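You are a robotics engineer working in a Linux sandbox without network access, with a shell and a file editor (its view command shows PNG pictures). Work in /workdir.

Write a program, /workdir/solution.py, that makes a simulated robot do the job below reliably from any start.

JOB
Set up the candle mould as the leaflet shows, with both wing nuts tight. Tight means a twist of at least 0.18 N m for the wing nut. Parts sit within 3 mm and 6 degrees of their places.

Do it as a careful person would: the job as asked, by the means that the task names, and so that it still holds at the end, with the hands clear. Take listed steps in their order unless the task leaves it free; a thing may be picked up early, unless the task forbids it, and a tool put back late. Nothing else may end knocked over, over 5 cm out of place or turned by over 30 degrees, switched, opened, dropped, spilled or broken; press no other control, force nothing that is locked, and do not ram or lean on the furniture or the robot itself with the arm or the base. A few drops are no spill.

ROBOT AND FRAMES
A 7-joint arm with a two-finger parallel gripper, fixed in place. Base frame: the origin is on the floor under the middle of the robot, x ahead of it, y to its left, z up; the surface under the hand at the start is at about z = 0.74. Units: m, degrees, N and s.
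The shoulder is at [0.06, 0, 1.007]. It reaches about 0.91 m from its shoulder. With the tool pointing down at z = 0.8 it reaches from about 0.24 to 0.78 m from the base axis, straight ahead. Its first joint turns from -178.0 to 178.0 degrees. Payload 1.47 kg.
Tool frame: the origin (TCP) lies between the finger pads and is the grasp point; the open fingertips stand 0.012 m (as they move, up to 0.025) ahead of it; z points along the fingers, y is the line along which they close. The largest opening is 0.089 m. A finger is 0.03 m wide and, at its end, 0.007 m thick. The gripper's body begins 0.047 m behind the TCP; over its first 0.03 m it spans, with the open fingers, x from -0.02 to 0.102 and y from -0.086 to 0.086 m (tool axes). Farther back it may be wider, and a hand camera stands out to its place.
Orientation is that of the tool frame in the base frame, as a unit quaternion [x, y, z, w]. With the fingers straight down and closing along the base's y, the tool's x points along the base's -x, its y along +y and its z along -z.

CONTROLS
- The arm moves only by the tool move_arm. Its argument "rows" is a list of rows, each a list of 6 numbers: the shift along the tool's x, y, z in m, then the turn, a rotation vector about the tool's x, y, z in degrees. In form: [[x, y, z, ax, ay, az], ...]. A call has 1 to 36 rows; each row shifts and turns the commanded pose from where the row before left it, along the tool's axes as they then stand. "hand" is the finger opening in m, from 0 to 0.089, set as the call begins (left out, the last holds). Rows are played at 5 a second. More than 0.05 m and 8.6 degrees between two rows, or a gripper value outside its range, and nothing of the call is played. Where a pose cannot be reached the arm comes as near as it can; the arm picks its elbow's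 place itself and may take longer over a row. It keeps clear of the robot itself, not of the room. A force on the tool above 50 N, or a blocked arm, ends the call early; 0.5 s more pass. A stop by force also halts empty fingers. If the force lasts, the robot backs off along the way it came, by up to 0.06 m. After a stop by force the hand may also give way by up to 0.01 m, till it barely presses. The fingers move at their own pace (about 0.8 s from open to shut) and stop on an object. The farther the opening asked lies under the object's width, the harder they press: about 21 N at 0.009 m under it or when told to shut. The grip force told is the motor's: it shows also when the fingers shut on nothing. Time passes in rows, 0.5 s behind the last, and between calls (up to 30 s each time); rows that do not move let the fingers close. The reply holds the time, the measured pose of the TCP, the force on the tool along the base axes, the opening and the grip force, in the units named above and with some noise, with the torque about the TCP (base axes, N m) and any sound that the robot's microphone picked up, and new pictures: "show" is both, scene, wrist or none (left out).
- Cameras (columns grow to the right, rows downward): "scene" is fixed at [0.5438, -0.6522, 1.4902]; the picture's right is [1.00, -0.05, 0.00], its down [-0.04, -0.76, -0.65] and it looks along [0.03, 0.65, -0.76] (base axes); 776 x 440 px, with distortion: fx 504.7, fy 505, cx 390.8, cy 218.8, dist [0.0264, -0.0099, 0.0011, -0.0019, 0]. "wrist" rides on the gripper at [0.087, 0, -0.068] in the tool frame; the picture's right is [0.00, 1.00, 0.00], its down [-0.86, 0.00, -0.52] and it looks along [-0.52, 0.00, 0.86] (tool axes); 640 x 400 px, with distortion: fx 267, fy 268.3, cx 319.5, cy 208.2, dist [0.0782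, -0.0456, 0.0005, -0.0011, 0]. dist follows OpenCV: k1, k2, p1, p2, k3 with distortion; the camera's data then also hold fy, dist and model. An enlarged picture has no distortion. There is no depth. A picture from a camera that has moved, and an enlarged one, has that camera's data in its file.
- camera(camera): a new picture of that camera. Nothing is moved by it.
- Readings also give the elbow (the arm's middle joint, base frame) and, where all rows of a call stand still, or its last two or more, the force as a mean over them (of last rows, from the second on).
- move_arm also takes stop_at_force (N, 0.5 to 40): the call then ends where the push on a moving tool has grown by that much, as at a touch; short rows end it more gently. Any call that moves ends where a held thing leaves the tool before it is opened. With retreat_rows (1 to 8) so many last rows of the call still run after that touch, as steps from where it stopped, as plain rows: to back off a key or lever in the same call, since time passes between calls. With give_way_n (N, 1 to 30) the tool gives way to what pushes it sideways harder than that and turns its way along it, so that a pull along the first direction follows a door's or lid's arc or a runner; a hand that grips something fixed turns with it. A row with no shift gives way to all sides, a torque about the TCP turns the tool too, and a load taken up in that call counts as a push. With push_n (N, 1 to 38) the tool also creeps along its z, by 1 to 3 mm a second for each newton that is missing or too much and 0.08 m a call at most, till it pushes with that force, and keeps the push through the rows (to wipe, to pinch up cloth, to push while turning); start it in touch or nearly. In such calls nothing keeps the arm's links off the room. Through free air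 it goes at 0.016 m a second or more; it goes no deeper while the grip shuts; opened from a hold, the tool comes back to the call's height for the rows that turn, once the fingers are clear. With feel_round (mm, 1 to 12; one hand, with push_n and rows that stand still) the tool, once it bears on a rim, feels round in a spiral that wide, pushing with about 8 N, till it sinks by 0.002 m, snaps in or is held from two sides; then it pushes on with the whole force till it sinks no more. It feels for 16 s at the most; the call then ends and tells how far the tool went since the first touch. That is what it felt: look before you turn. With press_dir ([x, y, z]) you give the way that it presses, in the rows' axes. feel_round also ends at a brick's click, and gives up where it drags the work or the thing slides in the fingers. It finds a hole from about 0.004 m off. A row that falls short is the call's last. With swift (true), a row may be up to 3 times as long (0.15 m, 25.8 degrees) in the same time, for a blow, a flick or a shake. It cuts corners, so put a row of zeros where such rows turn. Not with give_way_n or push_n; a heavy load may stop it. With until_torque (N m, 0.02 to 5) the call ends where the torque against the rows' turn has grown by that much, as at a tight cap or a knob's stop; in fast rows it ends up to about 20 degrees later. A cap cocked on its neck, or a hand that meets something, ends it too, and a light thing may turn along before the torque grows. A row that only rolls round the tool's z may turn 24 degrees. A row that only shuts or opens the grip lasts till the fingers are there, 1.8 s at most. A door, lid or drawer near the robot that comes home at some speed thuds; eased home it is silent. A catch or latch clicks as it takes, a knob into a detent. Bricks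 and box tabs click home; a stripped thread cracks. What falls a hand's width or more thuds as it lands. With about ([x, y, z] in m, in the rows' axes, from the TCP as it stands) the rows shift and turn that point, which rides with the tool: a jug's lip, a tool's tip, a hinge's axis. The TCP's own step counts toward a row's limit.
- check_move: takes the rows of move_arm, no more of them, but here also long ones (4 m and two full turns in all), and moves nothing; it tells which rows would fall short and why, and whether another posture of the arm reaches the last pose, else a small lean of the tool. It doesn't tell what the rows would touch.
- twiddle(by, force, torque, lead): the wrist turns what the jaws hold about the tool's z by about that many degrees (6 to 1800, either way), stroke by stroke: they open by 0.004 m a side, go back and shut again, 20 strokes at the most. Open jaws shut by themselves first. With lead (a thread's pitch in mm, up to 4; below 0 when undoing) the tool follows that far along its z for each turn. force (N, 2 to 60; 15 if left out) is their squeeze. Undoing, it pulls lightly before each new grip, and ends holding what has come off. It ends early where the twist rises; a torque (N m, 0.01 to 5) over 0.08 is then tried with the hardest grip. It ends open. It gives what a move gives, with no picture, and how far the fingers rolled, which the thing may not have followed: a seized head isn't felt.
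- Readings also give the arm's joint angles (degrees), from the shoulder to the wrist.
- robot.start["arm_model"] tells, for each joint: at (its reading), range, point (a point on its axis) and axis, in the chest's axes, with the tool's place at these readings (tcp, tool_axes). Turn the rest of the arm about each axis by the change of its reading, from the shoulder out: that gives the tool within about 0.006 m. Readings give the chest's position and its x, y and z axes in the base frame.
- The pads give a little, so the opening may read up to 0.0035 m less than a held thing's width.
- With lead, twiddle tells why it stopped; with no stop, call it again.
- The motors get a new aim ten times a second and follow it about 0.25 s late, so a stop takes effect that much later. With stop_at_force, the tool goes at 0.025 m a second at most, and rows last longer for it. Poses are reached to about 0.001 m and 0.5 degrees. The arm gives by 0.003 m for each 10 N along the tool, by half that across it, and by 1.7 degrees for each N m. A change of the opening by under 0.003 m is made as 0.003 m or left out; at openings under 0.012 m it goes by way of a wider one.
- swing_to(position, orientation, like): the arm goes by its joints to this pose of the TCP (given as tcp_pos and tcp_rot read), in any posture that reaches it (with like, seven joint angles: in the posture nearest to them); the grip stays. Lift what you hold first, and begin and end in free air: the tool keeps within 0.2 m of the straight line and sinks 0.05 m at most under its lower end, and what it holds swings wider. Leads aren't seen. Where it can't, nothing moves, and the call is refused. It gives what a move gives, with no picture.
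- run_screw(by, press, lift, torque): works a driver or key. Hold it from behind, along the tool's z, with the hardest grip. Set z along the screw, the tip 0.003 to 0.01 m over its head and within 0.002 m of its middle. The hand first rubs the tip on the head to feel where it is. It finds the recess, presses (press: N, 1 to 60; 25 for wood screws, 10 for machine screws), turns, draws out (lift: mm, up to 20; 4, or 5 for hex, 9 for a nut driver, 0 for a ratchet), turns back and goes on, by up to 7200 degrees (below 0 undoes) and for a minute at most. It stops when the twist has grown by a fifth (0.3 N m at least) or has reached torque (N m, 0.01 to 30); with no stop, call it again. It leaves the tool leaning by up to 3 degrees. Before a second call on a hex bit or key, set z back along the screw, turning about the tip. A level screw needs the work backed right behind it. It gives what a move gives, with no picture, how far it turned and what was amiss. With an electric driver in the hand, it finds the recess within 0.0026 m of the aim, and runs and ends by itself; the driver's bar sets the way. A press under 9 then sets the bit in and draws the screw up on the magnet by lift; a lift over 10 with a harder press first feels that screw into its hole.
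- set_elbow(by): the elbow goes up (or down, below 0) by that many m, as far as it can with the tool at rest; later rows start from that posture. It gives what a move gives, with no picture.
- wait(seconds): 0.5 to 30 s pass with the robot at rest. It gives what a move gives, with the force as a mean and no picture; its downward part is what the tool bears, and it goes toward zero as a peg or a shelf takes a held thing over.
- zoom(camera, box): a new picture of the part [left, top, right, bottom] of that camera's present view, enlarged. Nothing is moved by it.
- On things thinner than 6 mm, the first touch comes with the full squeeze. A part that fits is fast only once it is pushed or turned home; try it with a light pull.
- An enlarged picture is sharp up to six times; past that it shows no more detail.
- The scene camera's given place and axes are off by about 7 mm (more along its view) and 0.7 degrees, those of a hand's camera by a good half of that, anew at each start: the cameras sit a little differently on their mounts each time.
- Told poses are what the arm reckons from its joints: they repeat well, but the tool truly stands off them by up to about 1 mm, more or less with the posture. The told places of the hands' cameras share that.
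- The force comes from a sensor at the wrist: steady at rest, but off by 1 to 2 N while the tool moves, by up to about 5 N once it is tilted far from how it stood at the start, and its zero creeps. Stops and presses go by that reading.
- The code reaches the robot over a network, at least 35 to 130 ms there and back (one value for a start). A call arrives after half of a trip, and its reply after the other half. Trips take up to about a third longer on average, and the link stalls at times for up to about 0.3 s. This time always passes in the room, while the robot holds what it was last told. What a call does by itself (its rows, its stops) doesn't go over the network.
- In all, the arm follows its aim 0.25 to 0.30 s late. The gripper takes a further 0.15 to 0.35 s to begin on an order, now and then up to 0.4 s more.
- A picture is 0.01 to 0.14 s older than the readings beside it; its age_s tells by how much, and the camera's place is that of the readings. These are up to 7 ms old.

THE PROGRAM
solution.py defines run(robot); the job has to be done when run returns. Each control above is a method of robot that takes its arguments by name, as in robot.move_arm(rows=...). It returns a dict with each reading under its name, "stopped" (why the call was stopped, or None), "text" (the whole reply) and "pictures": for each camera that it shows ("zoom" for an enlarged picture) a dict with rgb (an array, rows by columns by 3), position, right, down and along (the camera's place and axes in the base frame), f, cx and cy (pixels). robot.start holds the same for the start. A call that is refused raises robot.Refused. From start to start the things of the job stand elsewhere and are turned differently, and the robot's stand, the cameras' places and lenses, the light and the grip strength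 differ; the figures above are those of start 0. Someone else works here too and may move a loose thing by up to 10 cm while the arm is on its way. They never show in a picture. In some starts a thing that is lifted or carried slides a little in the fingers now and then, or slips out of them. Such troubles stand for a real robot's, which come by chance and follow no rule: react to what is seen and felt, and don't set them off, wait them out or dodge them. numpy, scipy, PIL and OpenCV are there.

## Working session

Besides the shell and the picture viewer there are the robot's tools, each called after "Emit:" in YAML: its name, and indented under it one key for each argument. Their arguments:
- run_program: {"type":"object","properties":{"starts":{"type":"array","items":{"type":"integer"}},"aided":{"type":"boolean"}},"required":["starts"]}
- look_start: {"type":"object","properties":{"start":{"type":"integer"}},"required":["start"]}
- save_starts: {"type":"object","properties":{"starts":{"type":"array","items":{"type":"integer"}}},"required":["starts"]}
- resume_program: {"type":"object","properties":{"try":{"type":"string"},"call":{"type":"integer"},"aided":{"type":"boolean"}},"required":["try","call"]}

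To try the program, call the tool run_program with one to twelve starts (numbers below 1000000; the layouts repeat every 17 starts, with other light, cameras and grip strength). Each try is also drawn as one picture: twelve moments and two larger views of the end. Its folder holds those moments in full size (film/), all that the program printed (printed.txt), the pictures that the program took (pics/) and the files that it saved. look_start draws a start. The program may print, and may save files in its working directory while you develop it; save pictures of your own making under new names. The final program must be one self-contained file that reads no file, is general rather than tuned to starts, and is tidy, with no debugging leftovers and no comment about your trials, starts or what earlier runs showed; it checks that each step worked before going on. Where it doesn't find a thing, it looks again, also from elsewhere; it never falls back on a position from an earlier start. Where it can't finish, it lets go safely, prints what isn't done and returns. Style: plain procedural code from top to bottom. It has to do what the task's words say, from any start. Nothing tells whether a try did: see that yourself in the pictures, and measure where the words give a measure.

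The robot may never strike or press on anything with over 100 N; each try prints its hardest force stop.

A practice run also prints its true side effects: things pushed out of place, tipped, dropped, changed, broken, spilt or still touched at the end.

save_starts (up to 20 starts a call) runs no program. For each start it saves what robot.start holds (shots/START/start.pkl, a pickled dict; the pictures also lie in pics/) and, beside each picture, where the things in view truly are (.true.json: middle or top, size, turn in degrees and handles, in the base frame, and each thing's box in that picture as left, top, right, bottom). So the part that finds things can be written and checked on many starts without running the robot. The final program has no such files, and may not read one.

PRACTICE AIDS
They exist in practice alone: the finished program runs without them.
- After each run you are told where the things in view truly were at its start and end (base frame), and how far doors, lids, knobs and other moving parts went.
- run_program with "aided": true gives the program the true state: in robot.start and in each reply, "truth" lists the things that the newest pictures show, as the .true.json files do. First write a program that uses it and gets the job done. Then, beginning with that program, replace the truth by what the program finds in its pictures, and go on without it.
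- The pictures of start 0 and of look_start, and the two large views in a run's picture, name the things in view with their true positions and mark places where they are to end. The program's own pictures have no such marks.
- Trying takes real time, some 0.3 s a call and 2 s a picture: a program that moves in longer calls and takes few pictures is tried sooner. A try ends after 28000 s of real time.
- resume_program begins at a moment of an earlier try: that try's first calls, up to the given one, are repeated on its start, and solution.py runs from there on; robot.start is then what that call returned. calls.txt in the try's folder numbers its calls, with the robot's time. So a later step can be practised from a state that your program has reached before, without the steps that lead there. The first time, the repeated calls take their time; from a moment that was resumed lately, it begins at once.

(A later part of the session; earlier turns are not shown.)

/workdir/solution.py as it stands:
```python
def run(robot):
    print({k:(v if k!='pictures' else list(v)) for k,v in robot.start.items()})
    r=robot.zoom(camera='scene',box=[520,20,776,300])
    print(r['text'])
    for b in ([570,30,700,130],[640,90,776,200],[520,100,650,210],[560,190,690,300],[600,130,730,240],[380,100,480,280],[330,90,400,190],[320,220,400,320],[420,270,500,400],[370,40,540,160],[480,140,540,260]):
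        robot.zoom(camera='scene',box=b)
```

View /workdir/pics/sheet0.png

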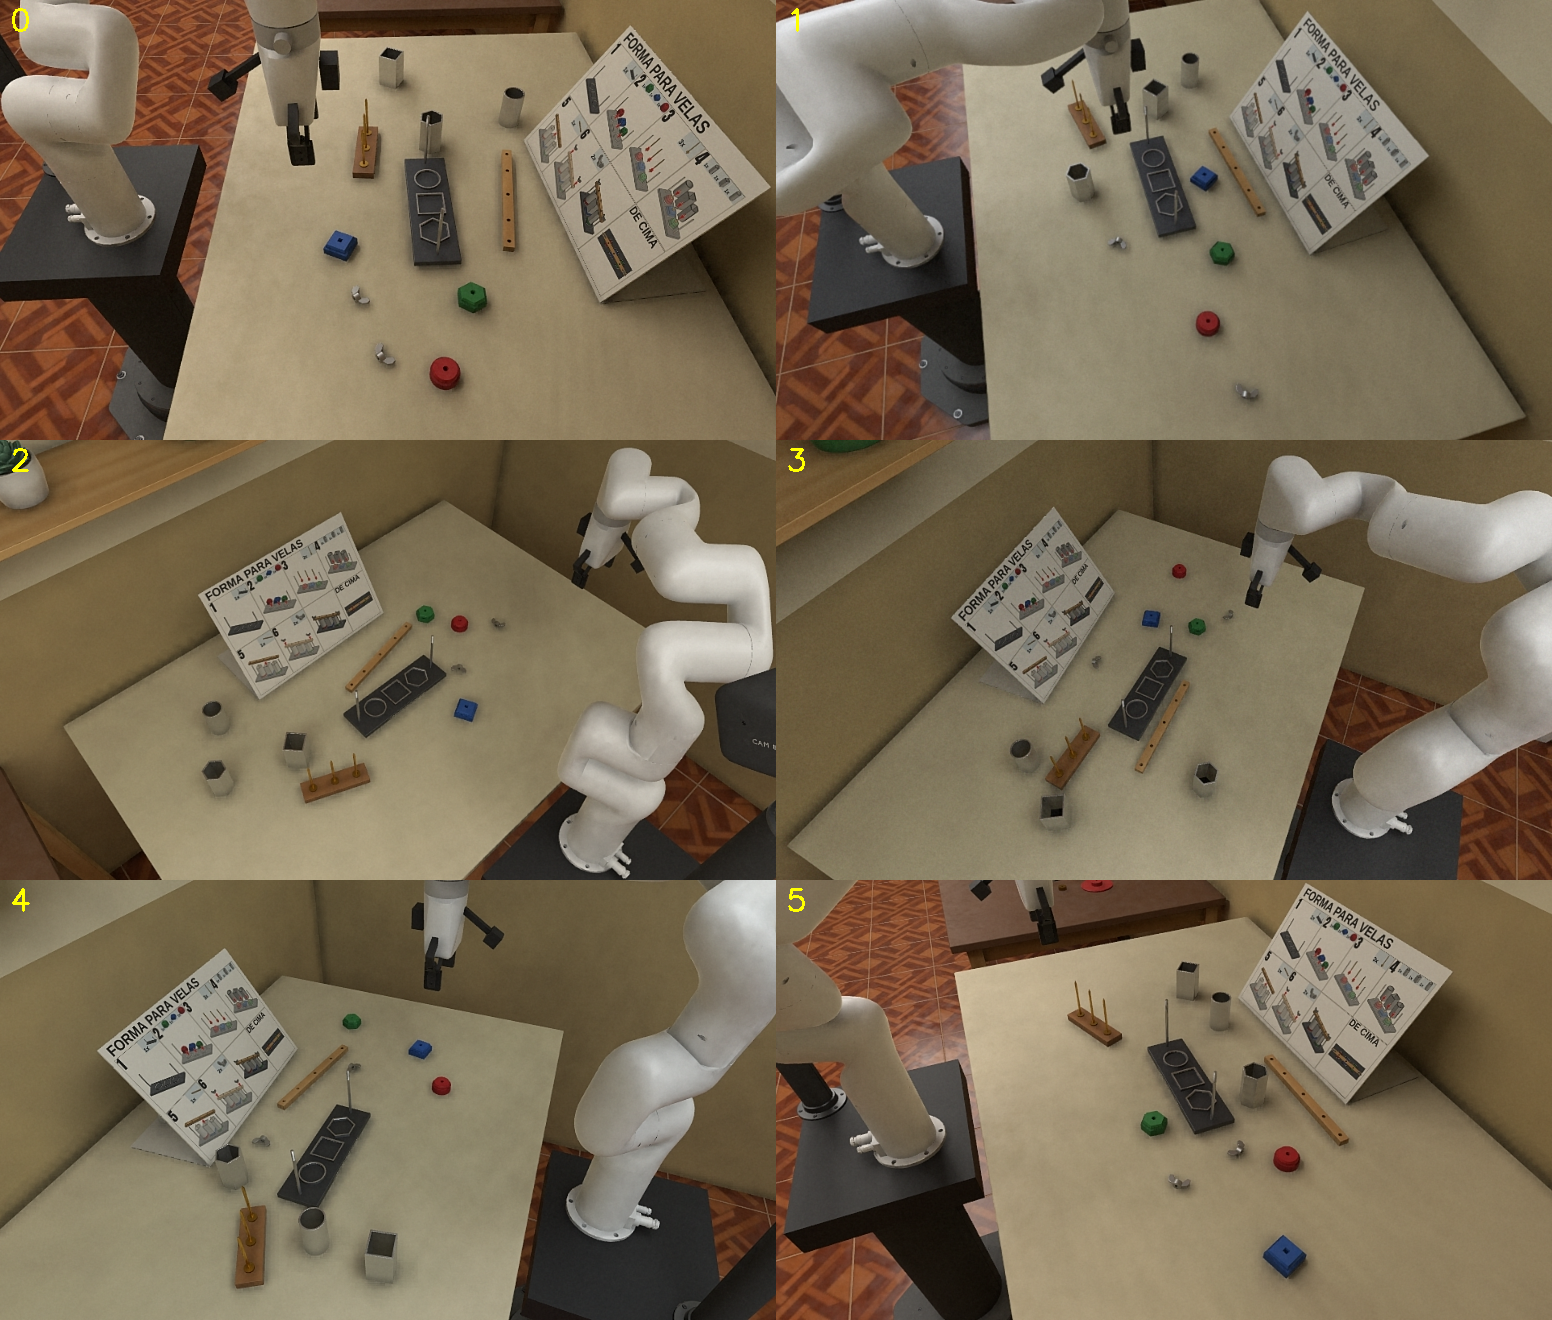

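View /workdir/pics/sheet1.png

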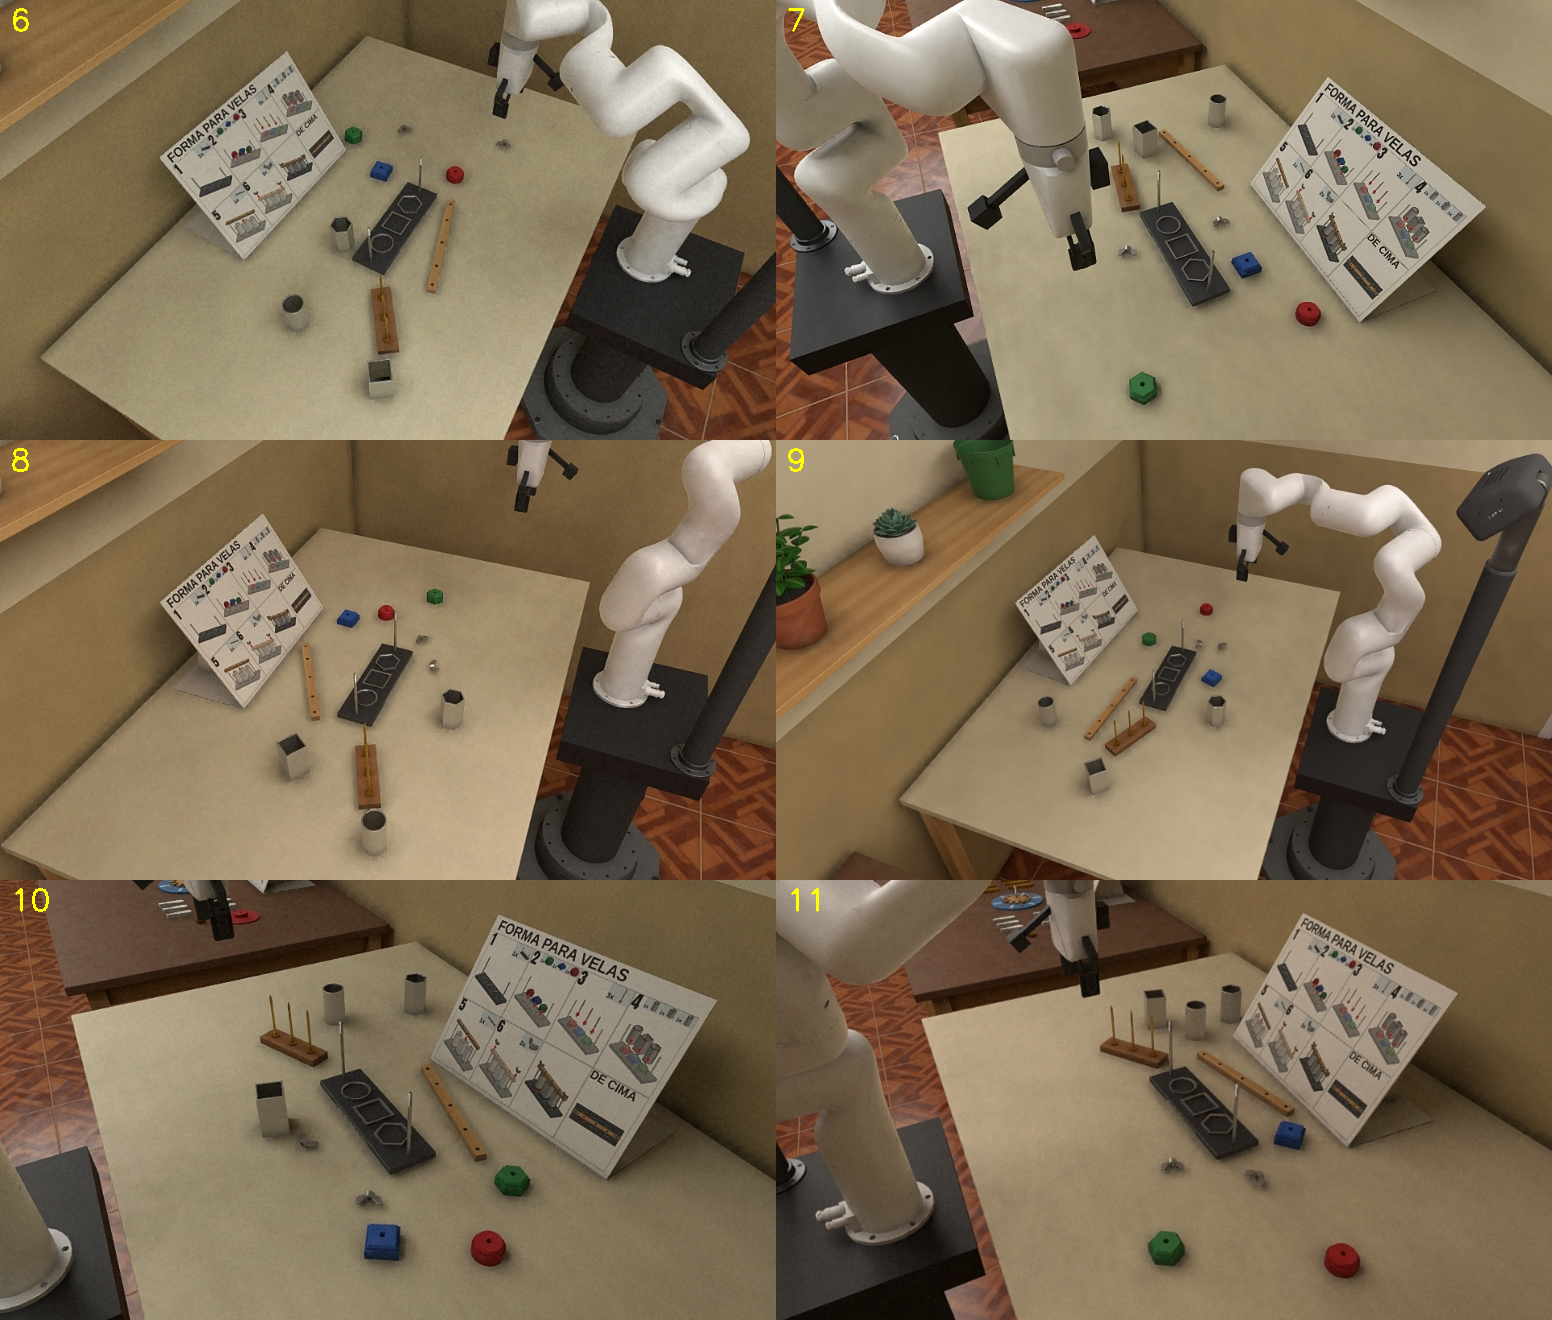

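View /workdir/pics/sheet2.png

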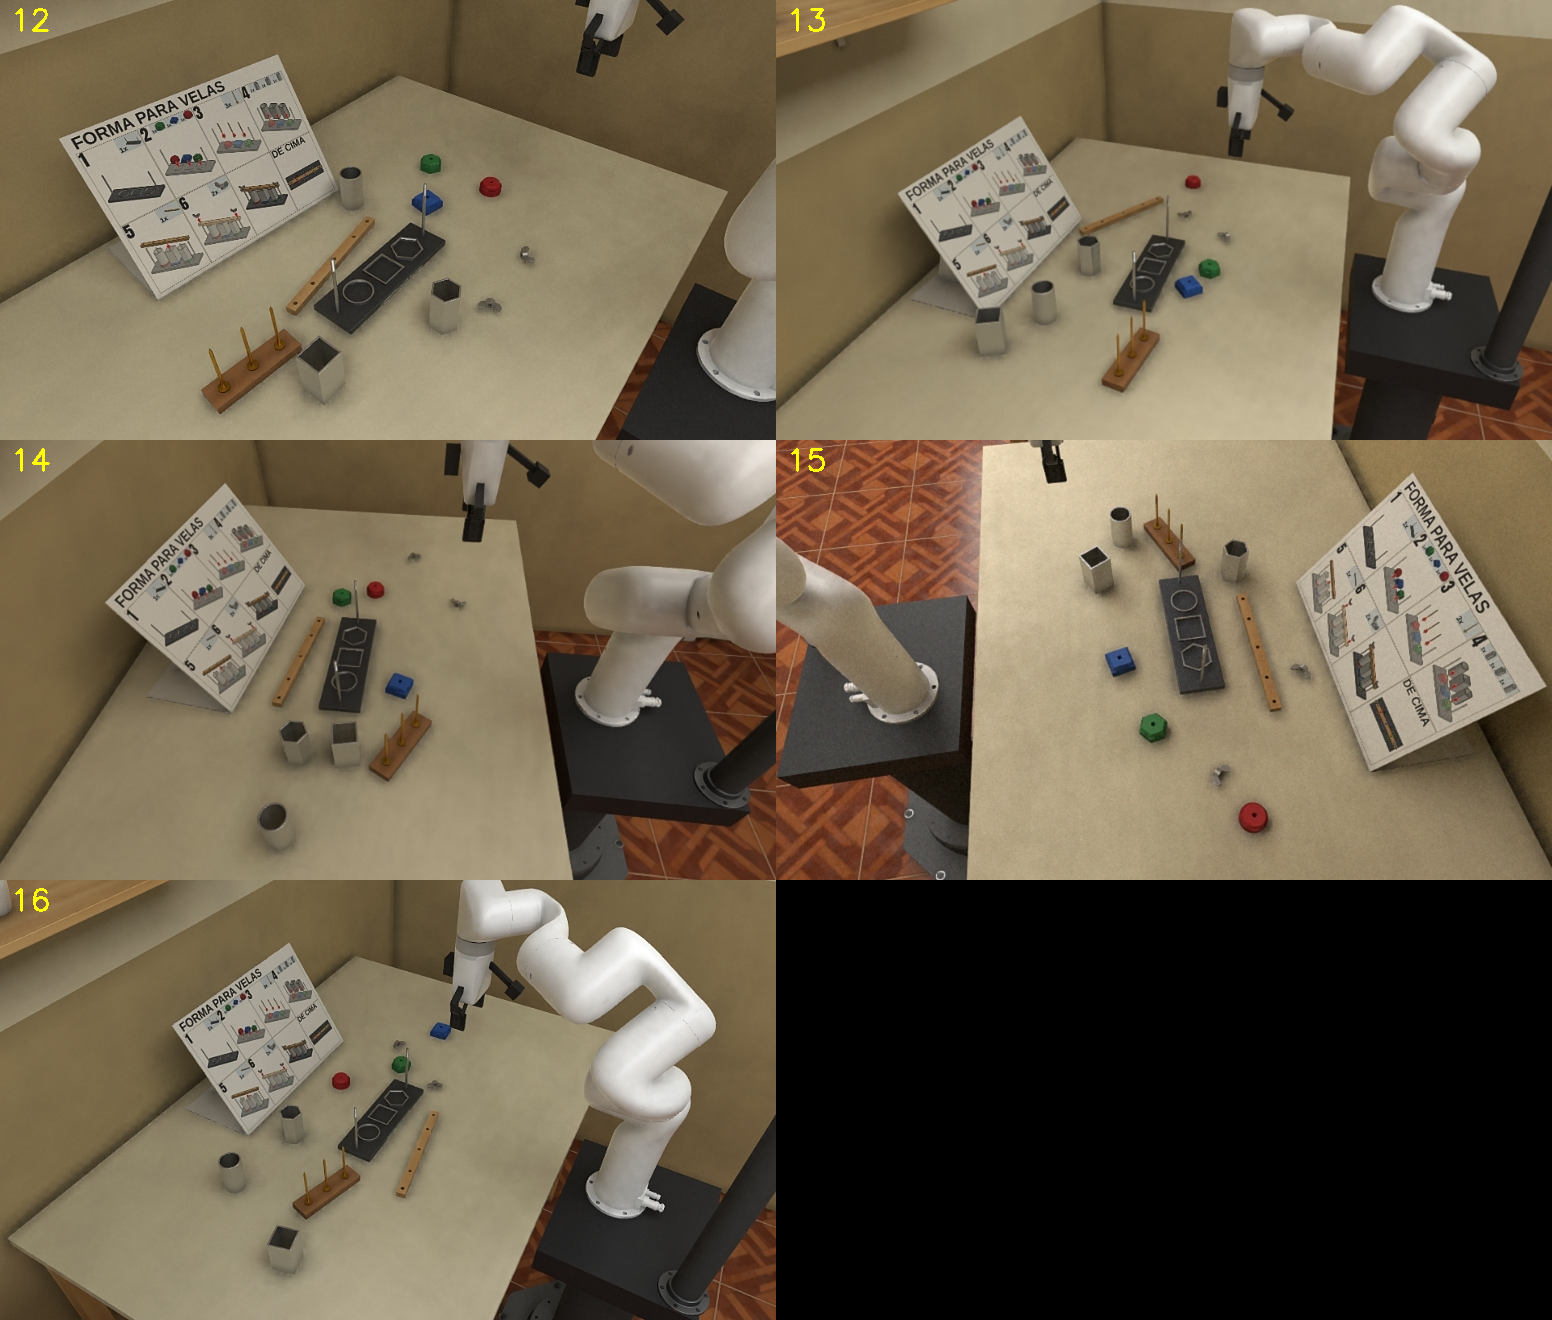

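```bash
cd /workdir; cat > lib0.py <<'E'
import numpy as np, cv2
from scipy.spatial.transform import Rotation as Rot
DOWN=np.diag([-1.,1.,-1.])
def rz(a): return Rot.from_euler('z',a,degrees=True).as_matrix()
def ry(a): return Rot.from_euler('y',a,degrees=True).as_matrix()
def rx(a): return Rot.from_euler('x',a,degrees=True).as_matrix()
S={}
def pose():
    r=S['r']; return np.array(r['tcp_pos']),Rot.from_quat(r['tcp_rot']).as_matrix()
def rows_to(p0,R0,p,R,step=0.04,turn=7.5):
    rv=Rot.from_matrix(R0.T@R).as_rotvec()
    n=int(max(1,np.ceil(np.linalg.norm(p-p0)/step),np.ceil(np.degrees(np.linalg.norm(rv))/turn)))
    rows=[];Rc=R0
    for i in range(n):
        rows.append([float(v) for v in (*(Rc.T@(p-p0)/n),*np.degrees(rv/n))]);Rc=Rc@Rot.from_rotvec(rv/n).as_matrix()
    return rows
def go(p,R,step=0.04,still=0,**kw):
    p=np.array(p,float)
    rows=rows_to(*pose(),p,R,step)+[[0.]*6]*still
    while rows:
        S['r']=S['robot'].move_arm(rows=rows[:36],**kw);rows=rows[36:]
    q,Q=pose()
    print('go',p.round(4),'err',((q-p)*1e3).round(1),np.degrees(Rot.from_matrix(Q@R.T).as_rotvec()).round(2),S['r']['stopped'],S['r']['ft_force'],S['r']['gripper_width'],S['r']['joint angles'])
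    return S['r']
CAMP=np.array([0.087,0,-0.068]);CAMA=np.array([-0.52,0,0.855])
def view(t,R,d):
    t=np.array(t,float)
    go(t-R@(CAMP+CAMA*d),R,still=2)
E
cat lib0.py > solution.py; cat >> solution.py <<'E'
def run(robot):
    S['robot']=robot;S['r']=robot.start
    go([0.6,0,1.05],DOWN)
    print(S['r']['text'])
    go([0.68,0,1.05],ry(-20)@DOWN,show='wrist')
    for b in ([160,100,480,300],[160,60,320,160],[320,60,480,160],[160,150,320,250],[320,150,480,250]): robot.zoom(camera='wrist',box=b)
    go([0.6,0,1.0],DOWN)
    R=ry(20)@DOWN
    view([0.655,0,0.76],DOWN,0.3); robot.camera(camera='wrist'); robot.zoom(camera='wrist',box=[160,108,480,308])
    go([0.5,-0.1,1.0],DOWN)
    for t,d in (([0.481,-0.086,0.752],0.17),([0.514,-0.195,0.748],0.16),([0.551,-0.304,0.748],0.16),([0.644,-0.338,0.752],0.17),([0.705,-0.207,0.752],0.17)):
        view(t,DOWN,d); robot.zoom(camera='wrist',box=[240,158,400,258])
    go([0.6,-0.2,1.0],DOWN);go([0.5,0.17,1.0],DOWN)
    view([0.531,0.17,0.79],DOWN,0.22);robot.zoom(camera='wrist',box=[160,108,480,308]);robot.zoom(camera='wrist',box=[240,158,400,258])
    go([0.6,0.17,1.0],DOWN)
    view([0.673,0.188,0.8],DOWN,0.24);robot.zoom(camera='wrist',box=[240,158,400,258])
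E
```

```text
(no output)
```

Emit:
run_program:
  starts: [0]
  aided: true

```text
start 0: the program ran to its end; ended at 27 s after 30 calls; force stops 0; side effects: none; picture: runs/003_start0/film.png
truly, at the start (base frame, m): round seal middle [0.644, -0.338, 0.752], turned -49.0 degrees; round mould tube middle [0.863, 0.264, 0.78], turned -135.0 degrees; wick pin middle [0.536, 0.219, 0.797], turned 85.0 degrees; square seal middle [0.481, -0.086, 0.752], turned -27.0 degrees; square mould tube middle [0.599, 0.434, 0.78], turned 152.0 degrees; wick pin middle [0.531, 0.17, 0.797], turned 85.0 degrees; six-sided seal middle [0.705, -0.207, 0.752], turned 88.0 degrees; six-sided mould tube middle [0.673, 0.188, 0.78], turned 22.0 degrees; wick pin middle [0.527, 0.12, 0.797], turned 85.0 degrees; wick bridge middle [0.812, 0.023, 0.747], turned -100.0 degrees; wing nut middle [0.551, -0.304, 0.748], turned 125.0 degrees; wing nut middle [0.514, -0.195, 0.748], turned 124.0 degrees; mould base middle [0.655, 0.0, 0.81], turned -90.0 degrees; pin block middle [0.531, 0.17, 0.748], turned -95.0 degrees
truly, at the end (base frame, m): round seal middle [0.644, -0.338, 0.752], turned -49.0 degrees; round mould tube middle [0.863, 0.264, 0.78], turned -135.0 degrees; wick pin middle [0.536, 0.219, 0.797], turned 85.0 degrees; square seal middle [0.481, -0.086, 0.752], turned -27.0 degrees; square mould tube middle [0.599, 0.434, 0.78], turned 152.0 degrees; wick pin middle [0.531, 0.17, 0.797], turned 85.0 degrees; six-sided seal middle [0.705, -0.207, 0.752], turned 88.0 degrees; six-sided mould tube middle [0.673, 0.188, 0.78], turned 22.0 degrees; wick pin middle [0.527, 0.12, 0.797], turned 85.0 degrees; wick bridge middle [0.812, 0.023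, 0.747], turned -100.0 degrees; wing nut middle [0.551, -0.304, 0.748], turned 125.0 degrees; wing nut middle [0.514, -0.195, 0.748], turned 124.0 degrees; pin block middle [0.531, 0.17, 0.748], turned -95.0 degrees; mould base middle [0.655, 0.0, 0.81], turned -90.0 degrees; leaflet middle [0.998, -0.007, 0.873], turned -85.0 degrees
1] None [-0.3, -0.4, 0.1] 0.0887 [-121.2, -46.1, 87.6, 84.9, 46.2, 95.3, 150.9]
time: 1.6
tcp_pos: [0.5998, -0.0009, 1.0495]
tcp_rot: [0.001, 1.0, 0.0, -0.001]
ft_force: [-0.3, -0.4, 0.1]
torque: [0.03, -0.05, 0.01]
gripper_width: 0.0887
grip_force: 0.1
joint angles: [-121.2, -46.1, 87.6, 84.9, 46.2, 95.3, 150.9]
elbow: [0.213, 0.1519, 1.2121]
joints allow a turn about the tool's z of: [30.0, -350.0]
chest position: [-0.0001, -0.0002, 1.0072]
chest axes: [[1.0, 0.0, 0.0], [0.0, 1.0, 0.0001], [0.0, -0.0001, 1.0]]
go [0.68 0.   1.05] err [0.3 1.9 1.1] [-0.13 -0.04  0.09] None [0.1, 0.0, 0.4] 0.0887 [-119.0, -48.4, 88.2, 90.3, 58.7, 73.9, 148.2]
go [0.6 0.  1. ] err [-0.8 -0.7 -0.3] [ 0.23 -0.23  0.11] None [0.0, 0.1, 0.0] 0.0887 [-118.3, -48.3, 88.9, 93.2, 48.7, 88.6, 148.5]
go [0.586  0.     0.9485] err [ 0.6 -0.3 -0.7] [-0.23  0.23  0.  ] None [0.0, -0.1, 0.1] 0.0887 [-114.8, -51.0, 90.2, 101.7, 51.3, 82.6, 146.2]
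go [ 0.5 -0.1  1. ] err [-1.   0.4 -0.3] [ 0.34 -0.11  0.  ] None [0.0, 0.1, 0.0] 0.0887 [-108.3, -44.4, 73.6, 113.8, 42.8, 84.0, 133.6]
go [ 0.4796 -0.086   0.8294] err [ 0.4 -0.9  0.2] [-0.23 -0.23 -0.11] None [-0.2, -0.2, 0.1] 0.0887 [-109.9, -50.7, 92.0, 131.5, 59.5, 63.7, 126.6]
go [ 0.5178 -0.195   0.8168] err [ 0.  -0.5 -0.3] [ 0.    0.11 -0.11] None [-0.1, -0.2, 0.1] 0.0887 [-136.6, -52.8, 102.8, 116.7, 59.2, 64.7, 118.3]
go [ 0.5548 -0.304   0.8168] err [ 0.4  0.7 -0.4] [ 0.    0.23 -0.11] None [-0.1, 0.0, 0.1] 0.0887 [-160.2, -59.1, 109.6, 95.8, 59.1, 70.2, 115.1]
go [ 0.6426 -0.338   0.8294] err [-0.1  0.2  0.6] [ 0.   -0.23  0.23] None [-0.1, -0.1, 0.3] 0.0887 [-175.3, -76.2, 99.9, 63.0, 73.4, 87.5, 123.1]
go [ 0.7036 -0.207   0.8294] err [ 0.2  0.1 -0.7] [-0.11  0.34  0.  ] None [0.1, 0.0, 0.2] 0.0887 [-164.2, -76.5, 100.2, 61.0, 73.1, 88.0, 136.4]
go [ 0.6 -0.2  1. ] err [-1.4  0.1 -0.4] [ 0.23 -0.46  0.  ] None [-0.3, -0.1, -0.2] 0.0887 [-147.8, -59.6, 84.9, 82.4, 60.8, 98.2, 126.4]
go [0.5  0.17 1.  ] err [-0.1 -0.1  0.1] [-0.11  0.23 -0.23] None [0.0, -0.2, 0.1] 0.0887 [-91.1, -72.2, 65.9, 106.0, 65.0, 107.0, 155.4]
go [0.5036 0.17   0.9101] err [ 0.1 -0.4 -0.1] [ 0.    0.   -0.11] None [0.0, 0.0, 0.2] 0.0887 [-88.6, -78.7, 74.0, 114.8, 72.8, 99.4, 153.7]
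go [0.6  0.17 1.  ] err [0.2 1.  0.1] [-0.11  0.11  0.46] None [0.2, 0.1, -0.2] 0.0887 [-110.4, -68.5, 75.5, 83.1, 69.4, 106.0, 160.3]
go [0.6352 0.188  0.9372] err [ 0.9 -0.6  0.3] [ 0.   -0.11 -0.11] None [0.1, -0.1, 0.1] 0.0887 [-114.5, -72.7, 82.2, 79.3, 74.2, 100.4, 163.7]
```

```bash
cd /workdir; ls runs/003_start0/pics/*.png; cat runs/003_start0/pics/00[34]*.json; cat > mont.py <<'E'
import sys,cv2,numpy as np
out=sys.argv[1];nc=int(sys.argv[2]);w=int(sys.argv[3]);fs=sys.argv[4:]
ims=[]
for f in fs:
    a=cv2.imread(f);h=int(round(w*0.625))
    s=min(w/a.shape[1],h/a.shape[0]);a=cv2.resize(a,None,fx=s,fy=s,interpolation=cv2.INTER_AREA if s<1 else cv2.INTER_CUBIC)
    b=np.zeros((h,w,3),np.uint8);b[:a.shape[0],:a.shape[1]]=a[:h,:w]
    cv2.putText(b,f.split('/')[-1][:-4],(4,14),0,0.45,(0,255,255),1);ims.append(b)
while len(ims)%nc: ims.append(ims[0]*0)
cv2.imwrite(out,np.vstack([np.hstack(ims[i:i+nc]) for i in range(0,len(ims),nc)]))
E
python3 mont.py pics/m.png 2 640 $(ls runs/003_start0/pics/*.png | sed -n 3,8p);python3 mont.py pics/m2.png 2 640 $(ls runs/003_start0/pics/*.png | sed -n 9,20p)
```

```text
runs/003_start0/pics/000_scene.png
runs/003_start0/pics/000_wrist.png
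runs/003_start0/pics/002_wrist.png
runs/003_start0/pics/003_zoom.png
runs/003_start0/pics/004_zoom.png
runs/003_start0/pics/005_zoom.png
runs/003_start0/pics/006_zoom.png
runs/003_start0/pics/007_zoom.png
runs/003_start0/pics/011_wrist.png
runs/003_start0/pics/012_zoom.png
runs/003_start0/pics/015_zoom.png
runs/003_start0/pics/018_zoom.png
runs/003_start0/pics/020_zoom.png
runs/003_start0/pics/022_zoom.png
runs/003_start0/pics/025_zoom.png
runs/003_start0/pics/030_zoom.png
runs/003_start0/pics/031_zoom.png
runs/003_start0/pics/034_zoom.png
{"position": [0.5754, 0.0015, 1.0843], "right": [0.0015, 1.0, -0.0029], "down": [0.6258, 0.0013, 0.7801], "along": [0.7801, -0.0031, -0.6257], "f": 537.8, "cx": 318.5, "cy": 214.4, "age_s": 0.097}{"position": [0.5754, 0.0014, 1.0843], "right": [0.0014, 1.0, -0.0032], "down": [0.6252, 0.0016, 0.7805], "along": [0.7805, -0.0031, -0.6252], "f": 1081.6, "cx": 633.9, "cy": 586.5, "age_s": 0.117}
```

View /workdir/pics/m.png

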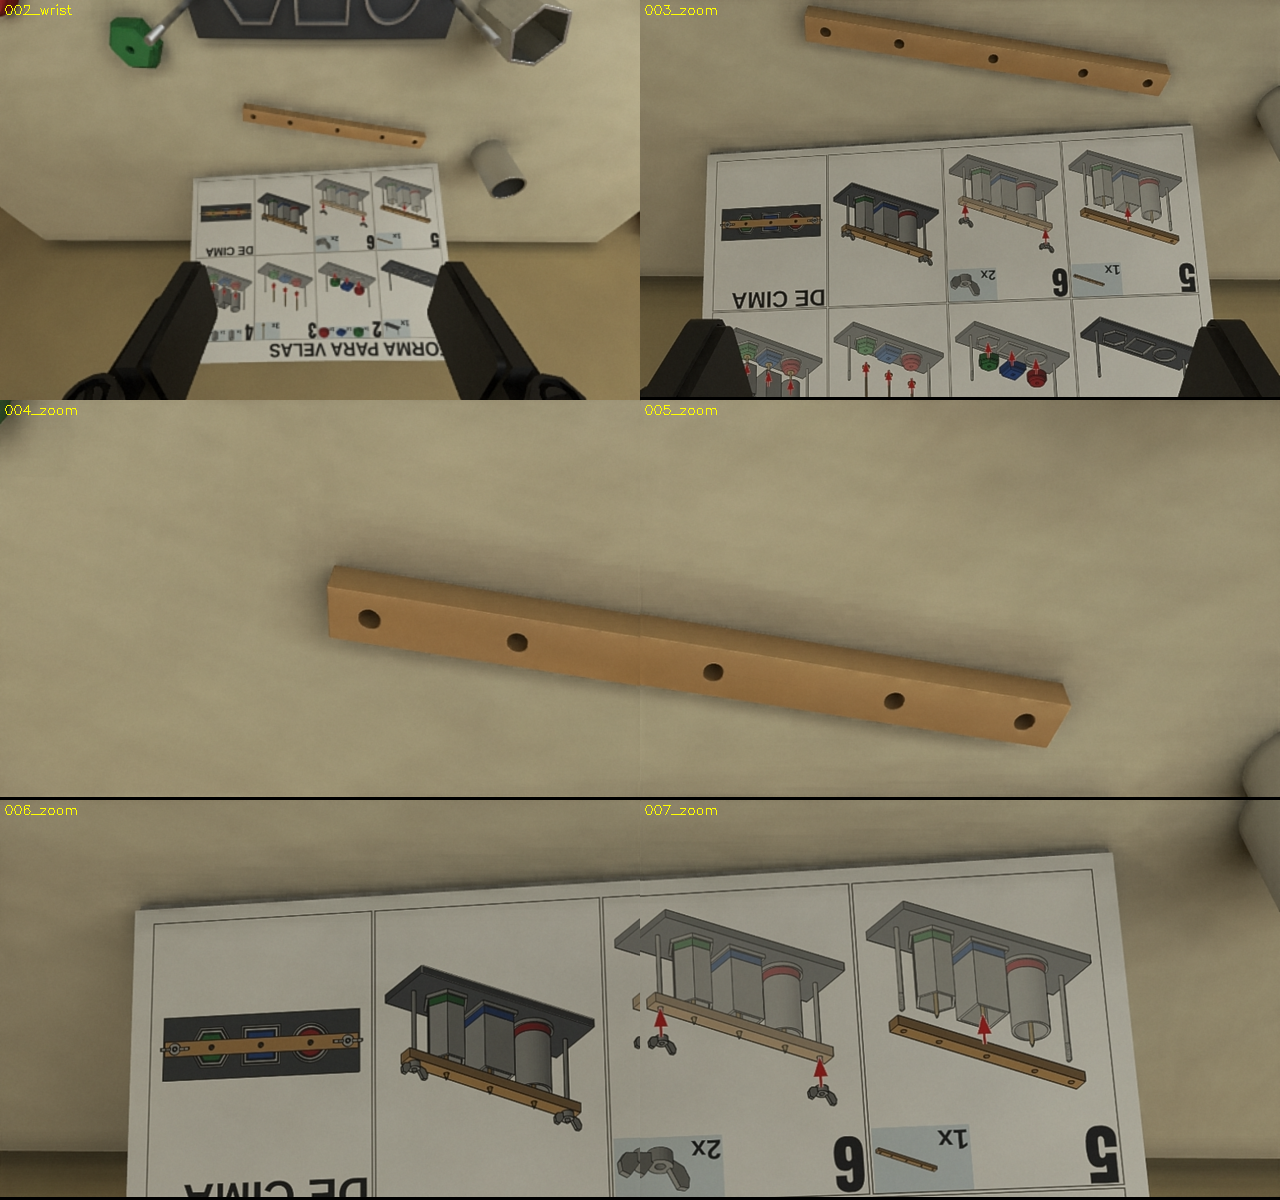

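View /workdir/pics/m2.png

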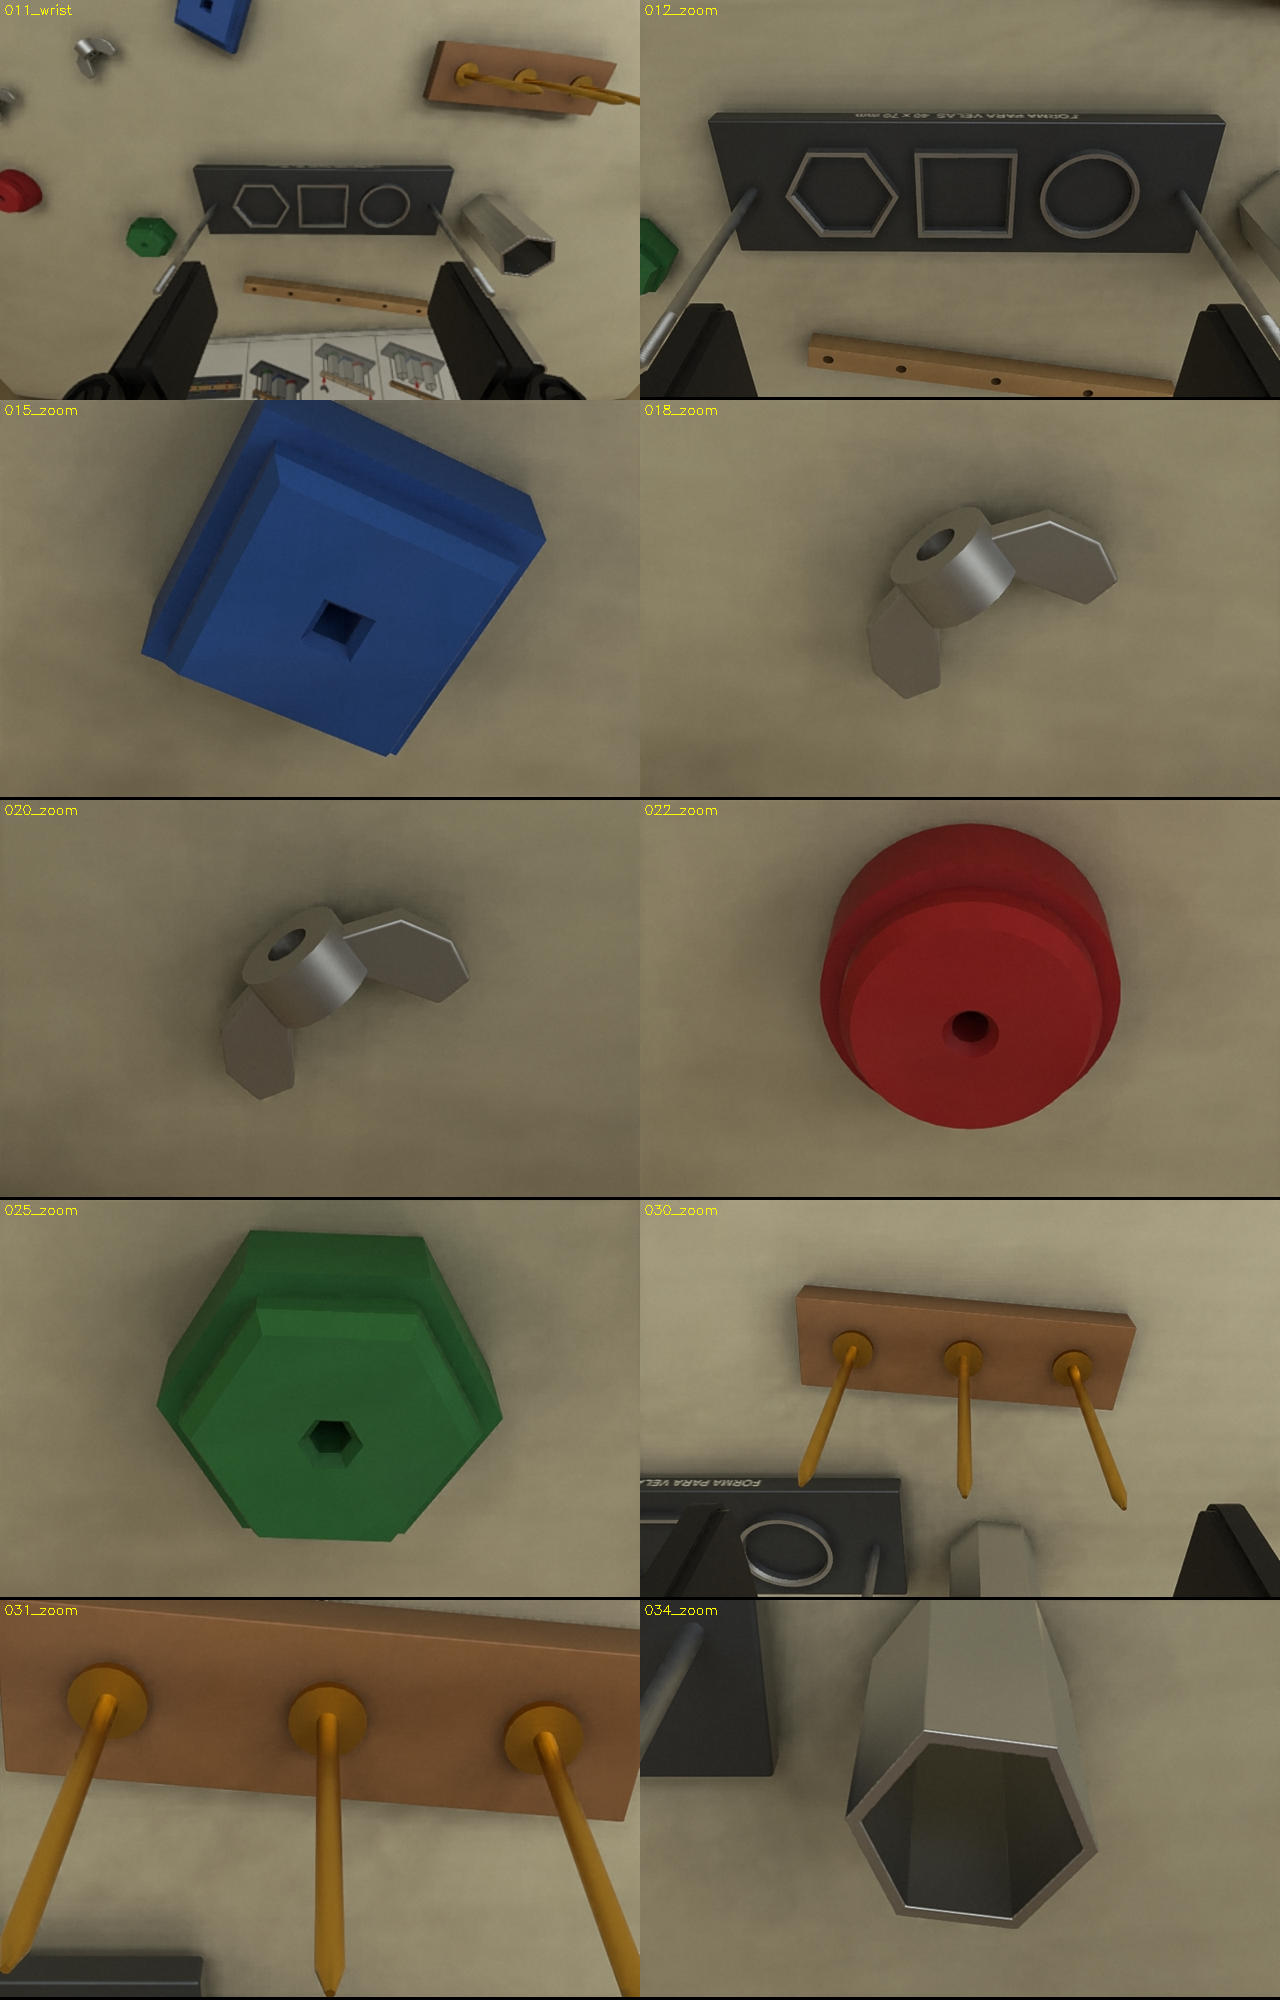

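```bash
cd /workdir; cat lib0.py > solution.py; cat >> solution.py <<'E'
def szoom(robot,p,half):
    c=robot.start['pictures']['scene'];d=np.array(p)-c['position']
    u=c['cx']+c['f']*d@c['right']/(d@c['along']);v=c['cy']+c['f']*d@c['down']/(d@c['along'])
    robot.zoom(camera='scene',box=[int(u-half*1.76),int(v-half),int(u+half*1.76),int(v+half)])
def run(robot):
    S['robot']=robot;S['r']=robot.start
    go([0.62,0,1.12],DOWN)
    go([0.68,0,1.12],ry(-35)@DOWN,still=2)
    robot.zoom(camera='wrist',box=[180,120,460,295])
    go([0.55,-0.25,1.0],DOWN)
    # hand turned so that the scene camera looks along tool y, then along tool x
    R=rx(-45)@DOWN
    R=rx(-49.5)@DOWN
    for RR in (R,R@rz(-90)):
        p=np.array([0.56,-0.2,0.92])
        go(p,RR,still=2,hand=0.089)
        szoom(robot,p-0.09*RR[:,2],110);print(S['r']['text'])
    for h in (0.046,0.005):
        go(p,RR,still=8,hand=h)
        szoom(robot,p-0.03*RR[:,2],60)
    go(p,R,still=2)
    szoom(robot,p-0.03*RR[:,2],60)
E
```

```text
(no output)
```

Emit:
run_program:
  starts: [0]
  aided: true

```text
start 0: the program ran to its end; ended at 22 s after 14 calls; force stops 0; side effects: none; picture: runs/004_start0/film.png
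truly, at the start (base frame, m): round seal middle [0.644, -0.338, 0.752], turned -49.0 degrees; round mould tube middle [0.863, 0.264, 0.78], turned -135.0 degrees; wick pin middle [0.536, 0.219, 0.797], turned 85.0 degrees; square seal middle [0.481, -0.086, 0.752], turned -27.0 degrees; square mould tube middle [0.599, 0.434, 0.78], turned 152.0 degrees; wick pin middle [0.531, 0.17, 0.797], turned 85.0 degrees; six-sided seal middle [0.705, -0.207, 0.752], turned 88.0 degrees; six-sided mould tube middle [0.673, 0.188, 0.78], turned 22.0 degrees; wick pin middle [0.527, 0.12, 0.797], turned 85.0 degrees; wick bridge middle [0.812, 0.023, 0.747], turned -100.0 degrees; wing nut middle [0.551, -0.304, 0.748], turned 125.0 degrees; wing nut middle [0.514, -0.195, 0.748], turned 124.0 degrees; mould base middle [0.655, 0.0, 0.81], turned -90.0 degrees; pin block middle [0.531, 0.17, 0.748], turned -95.0 degrees
truly, at the end (base frame, m): round seal middle [0.644, -0.338, 0.752], turned -49.0 degrees; round mould tube middle [0.863, 0.264, 0.78], turned -135.0 degrees; square seal middle [0.481, -0.086, 0.752], turned -27.0 degrees; six-sided seal middle [0.705, -0.207, 0.752], turned 88.0 degrees; six-sided mould tube middle [0.673, 0.188, 0.78], turned 22.0 degrees; wick bridge middle [0.812, 0.023, 0.747], turned -100.0 degrees; wing nut middle [0.551, -0.304, 0.748], turned 125.0 degrees; wing nut middle [0.514, -0.195, 0.748], turned 124.0 degrees; mould base middle [0.655, 0.0, 0.81], turned -90.0 degrees; pin block middle [0.531, 0.17, 0.748], turned -95.0 degrees
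go [0.62 0.   1.12] err [ 0.  -1.   0.1] [ 0.    0.23 -0.11] None [0.0, -0.1, 0.4] 0.0887 [-135.8, -43.8, 93.5, 62.8, 46.2, 107.1, 156.1]
go [0.68 0.   1.12] err [-0.1  0.4 -0.3] [-0.03 -0.06  0.11] None [0.0, -0.2, 0.2] 0.0887 [-107.0, -44.6, 79.0, 98.9, 63.3, 61.7, 144.0]
go [ 0.55 -0.25  1.  ] err [ 0.8  0.3 -0.6] [ 0.11 -0.23  0.11] None [0.6, 0.0, -0.2] 0.0887 [-148.4, -42.5, 96.5, 90.8, 42.7, 84.9, 125.7]
go [ 0.56 -0.2   0.92] err [-0.1 -0.7  0.7] [-0.3  -0.1   0.05] None [-0.1, -0.5, -0.6] 0.0887 [-114.6, -78.1, 90.2, 118.0, 40.8, 48.4, 144.9]
time: 8.7
tcp_pos: [0.5599, -0.2007, 0.9207]
tcp_rot: [0.0, 0.907, -0.421, 0.001]
ft_force: [-0.1, -0.5, -0.6]
mean force: [-0.35, -0.21, -0.54]
torque: [-0.02, -0.04, -0.04]
gripper_width: 0.0887
grip_force: 0.1
joint angles: [-114.6, -78.1, 90.2, 118.0, 40.8, 48.4, 144.9]
elbow: [0.2271, 0.2389, 1.0669]
joints allow a turn about the tool's z of: [40.0, -360.0]
chest position: [-0.0001, -0.0001, 1.0072]
chest axes: [[1.0, 0.0, 0.0], [0.0, 1.0, 0.0], [0.0, 0.0, 1.0]]
go [ 0.56 -0.2   0.92] err [ 0.1  0.3 -0.7] [ 0.1   0.19 -0.18] None [-0.5, -0.4, -0.3] 0.0887 [-115.8, -58.2, 97.5, 119.9, 13.3, 40.2, 73.3]
time: 12.4
tcp_pos: [0.5601, -0.1997, 0.9193]
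tcp_rot: [-0.642, 0.643, -0.294, -0.297]
ft_force: [-0.5, -0.4, -0.3]
mean force: [-0.47, -0.42, -0.33]
torque: [0.0, -0.08, 0.0]
gripper_width: 0.0887
grip_force: 0.0
joint angles: [-115.8, -58.2, 97.5, 119.9, 13.3, 40.2, 73.3]
elbow: [0.2169, 0.2051, 1.1549]
joints allow a turn about the tool's z of: [130.0, -290.0]
chest position: [-0.0001, -0.0001, 1.0072]
chest axes: [[1.0, 0.0, 0.0], [0.0, 1.0, 0.0], [0.0, 0.0, 1.0]]
go [ 0.56 -0.2   0.92] err [-0.3  0.   0.4] [ 0.1  -0.32 -0.12] None [-0.3, -0.3, -0.5] 0.0459 [-115.5, -58.2, 97.3, 120.2, 13.4, 39.8, 73.5]
go [ 0.56 -0.2   0.92] err [-0.1 -0.1 -0.6] [ 0.1   0.19 -0.18] None [-0.5, -0.5, -0.4] 0.004 [-115.8, -58.2, 97.5, 119.9, 13.3, 40.3, 73.4]
go [ 0.56 -0.2   0.92] err [-0.2  0.1 -0.5] [-0.3   0.14  0.31] None [-0.5, -0.5, -0.4] 0.004 [-114.5, -78.8, 90.1, 118.0, 41.5, 48.7, 144.2]
```

Emit:
save_starts:
  starts: [17,18,27,34]

```text
shots/17: start.pkl, pics/000_scene.true.json, pics/000_wrist.true.json
shots/18: start.pkl, pics/000_scene.true.json, pics/000_wrist.true.json
shots/27: start.pkl, pics/000_scene.true.json, pics/000_wrist.true.json
shots/34: start.pkl, pics/000_scene.true.json, pics/000_wrist.true.json
```

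```bash
cd /workdir; python3 mont.py pics/m.png 2 776 $(ls runs/004_start0/pics/*zoom.png); python3 - <<'E'
import json,pickle
for s in (0,17,34,1,18,10,27):
    d=pickle.load(open(f'shots/{s}/start.pkl','rb'))
    print(s,d['tcp_pos'],d['joint angles'],d['pictures']['scene']['position'],{k:v for k,v in d['pictures']['wrist'].items() if k in('f','fy','cx','cy','dist')},[(t['centre'],t['yaw']) for t in json.load(open(f'shots/{s}/pics/000_scene.true.json'))['things']][:3])
E
ls runs/004_start0/pics/*zoom.png
```

```text
0 [0.4522, -0.1008, 1.0284] [-100.3, -46.9, 62.0, 118.7, 40.3, 88.5, 130.6] [ 0.5438 -0.6522  1.4902] {'f': 267.0, 'cx': 319.5, 'cy': 208.2, 'fy': 268.3, 'dist': array([ 0.0782, -0.0456,  0.0005, -0.0011,  0.    ])} [([0.644, -0.338, 0.752], -49.0), ([0.863, 0.264, 0.78], -135.0), ([0.536, 0.219, 0.797], 85.0)]
17 [0.4547, 0.0852, 1.0674] [92.5, -38.7, -58.4, 113.6, -32.2, 89.3, -139.1] [0.2586 0.7503 1.393 ] {'f': 267.0, 'cx': 319.5, 'cy': 208.2, 'fy': 268.3, 'dist': array([ 0.0782, -0.0456,  0.0005, -0.0011,  0.    ])} [([0.644, -0.338, 0.752], -49.0), ([0.863, 0.264, 0.78], -135.0), ([0.536, 0.219, 0.797], 85.0)]
34 [0.3772, -0.1125, 1.0813] [-27.8, -27.7, 6.3, 124.2, 2.9, 83.3, 157.4] [0.3783 0.8188 1.3477] {'f': 267.0, 'cx': 319.5, 'cy': 208.2, 'fy': 268.3, 'dist': array([ 0.0782, -0.0456,  0.0005, -0.0011,  0.    ])} [([0.644, -0.338, 0.752], -49.0), ([0.863, 0.264, 0.78], -135.0), ([0.536, 0.219, 0.797], 85.0)]
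1 [0.5216, -0.0193, 1.0292] [93.0, -36.0, -75.6, 108.1, -35.0, 83.5, -154.9] [ 0.4431 -0.6242  1.6216] {'f': 267.0, 'cx': 319.5, 'cy': 208.2, 'fy': 268.3, 'dist': array([ 0.0782, -0.0456,  0.0005, -0.0011,  0.    ])} [([0.603, -0.346, 0.752], 78.0), ([0.768, 0.309, 0.78], 49.0), ([0.465, 0.279, 0.797], 101.0)]
18 [0.4465, 0.0649, 1.0229] [86.8, -41.5, -58.6, 122.5, -34.7, 83.6, -139.7] [ 0.3497 -0.6715  1.5524] {'f': 267.0, 'cx': 319.5, 'cy': 208.2, 'fy': 268.3, 'dist': array([ 0.0782, -0.0456,  0.0005, -0.0011,  0.    ])} [([0.603, -0.346, 0.752], 78.0), ([0.768, 0.309, 0.78], 49.0), ([0.465, 0.279, 0.797], 101.0)]
10 [0.4479, 0.291, 1.0422] [34.4, 1.1, 2.5, 103.3, 0.0, 75.6, -143.0] [ 0.2496 -0.6279  1.3823] {'f': 267.0, 'cx': 319.5, 'cy': 208.2, 'fy': 268.3, 'dist': array([ 0.0782, -0.0456,  0.0005, -0.0011,  0.    ])} [([0.609, -0.274, 0.752], -108.0), ([0.691, 0.397, 0.78], 61.0), ([0.546, 0.373, 0.797], 114.0)]
27 [0.3935, 0.1624, 1.0179] [64.5, -25.1, -32.5, 128.7, -13.8, 73.3, -141.5] [ 0.     -0.7425  1.6719] {'f': 267.0, 'cx': 319.5, 'cy': 208.2, 'fy': 268.3, 'dist': array([ 0.0782, -0.0456,  0.0005, -0.0011,  0.    ])} [([0.609, -0.274, 0.752], -108.0), ([0.691, 0.397, 0.78], 61.0), ([0.546, 0.373, 0.797], 114.0)]
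runs/004_start0/pics/003_zoom.png
runs/004_start0/pics/007_zoom.png
runs/004_start0/pics/010_zoom.png
runs/004_start0/pics/012_zoom.png
runs/004_start0/pics/015_zoom.png
runs/004_start0/pics/017_zoom.png
```

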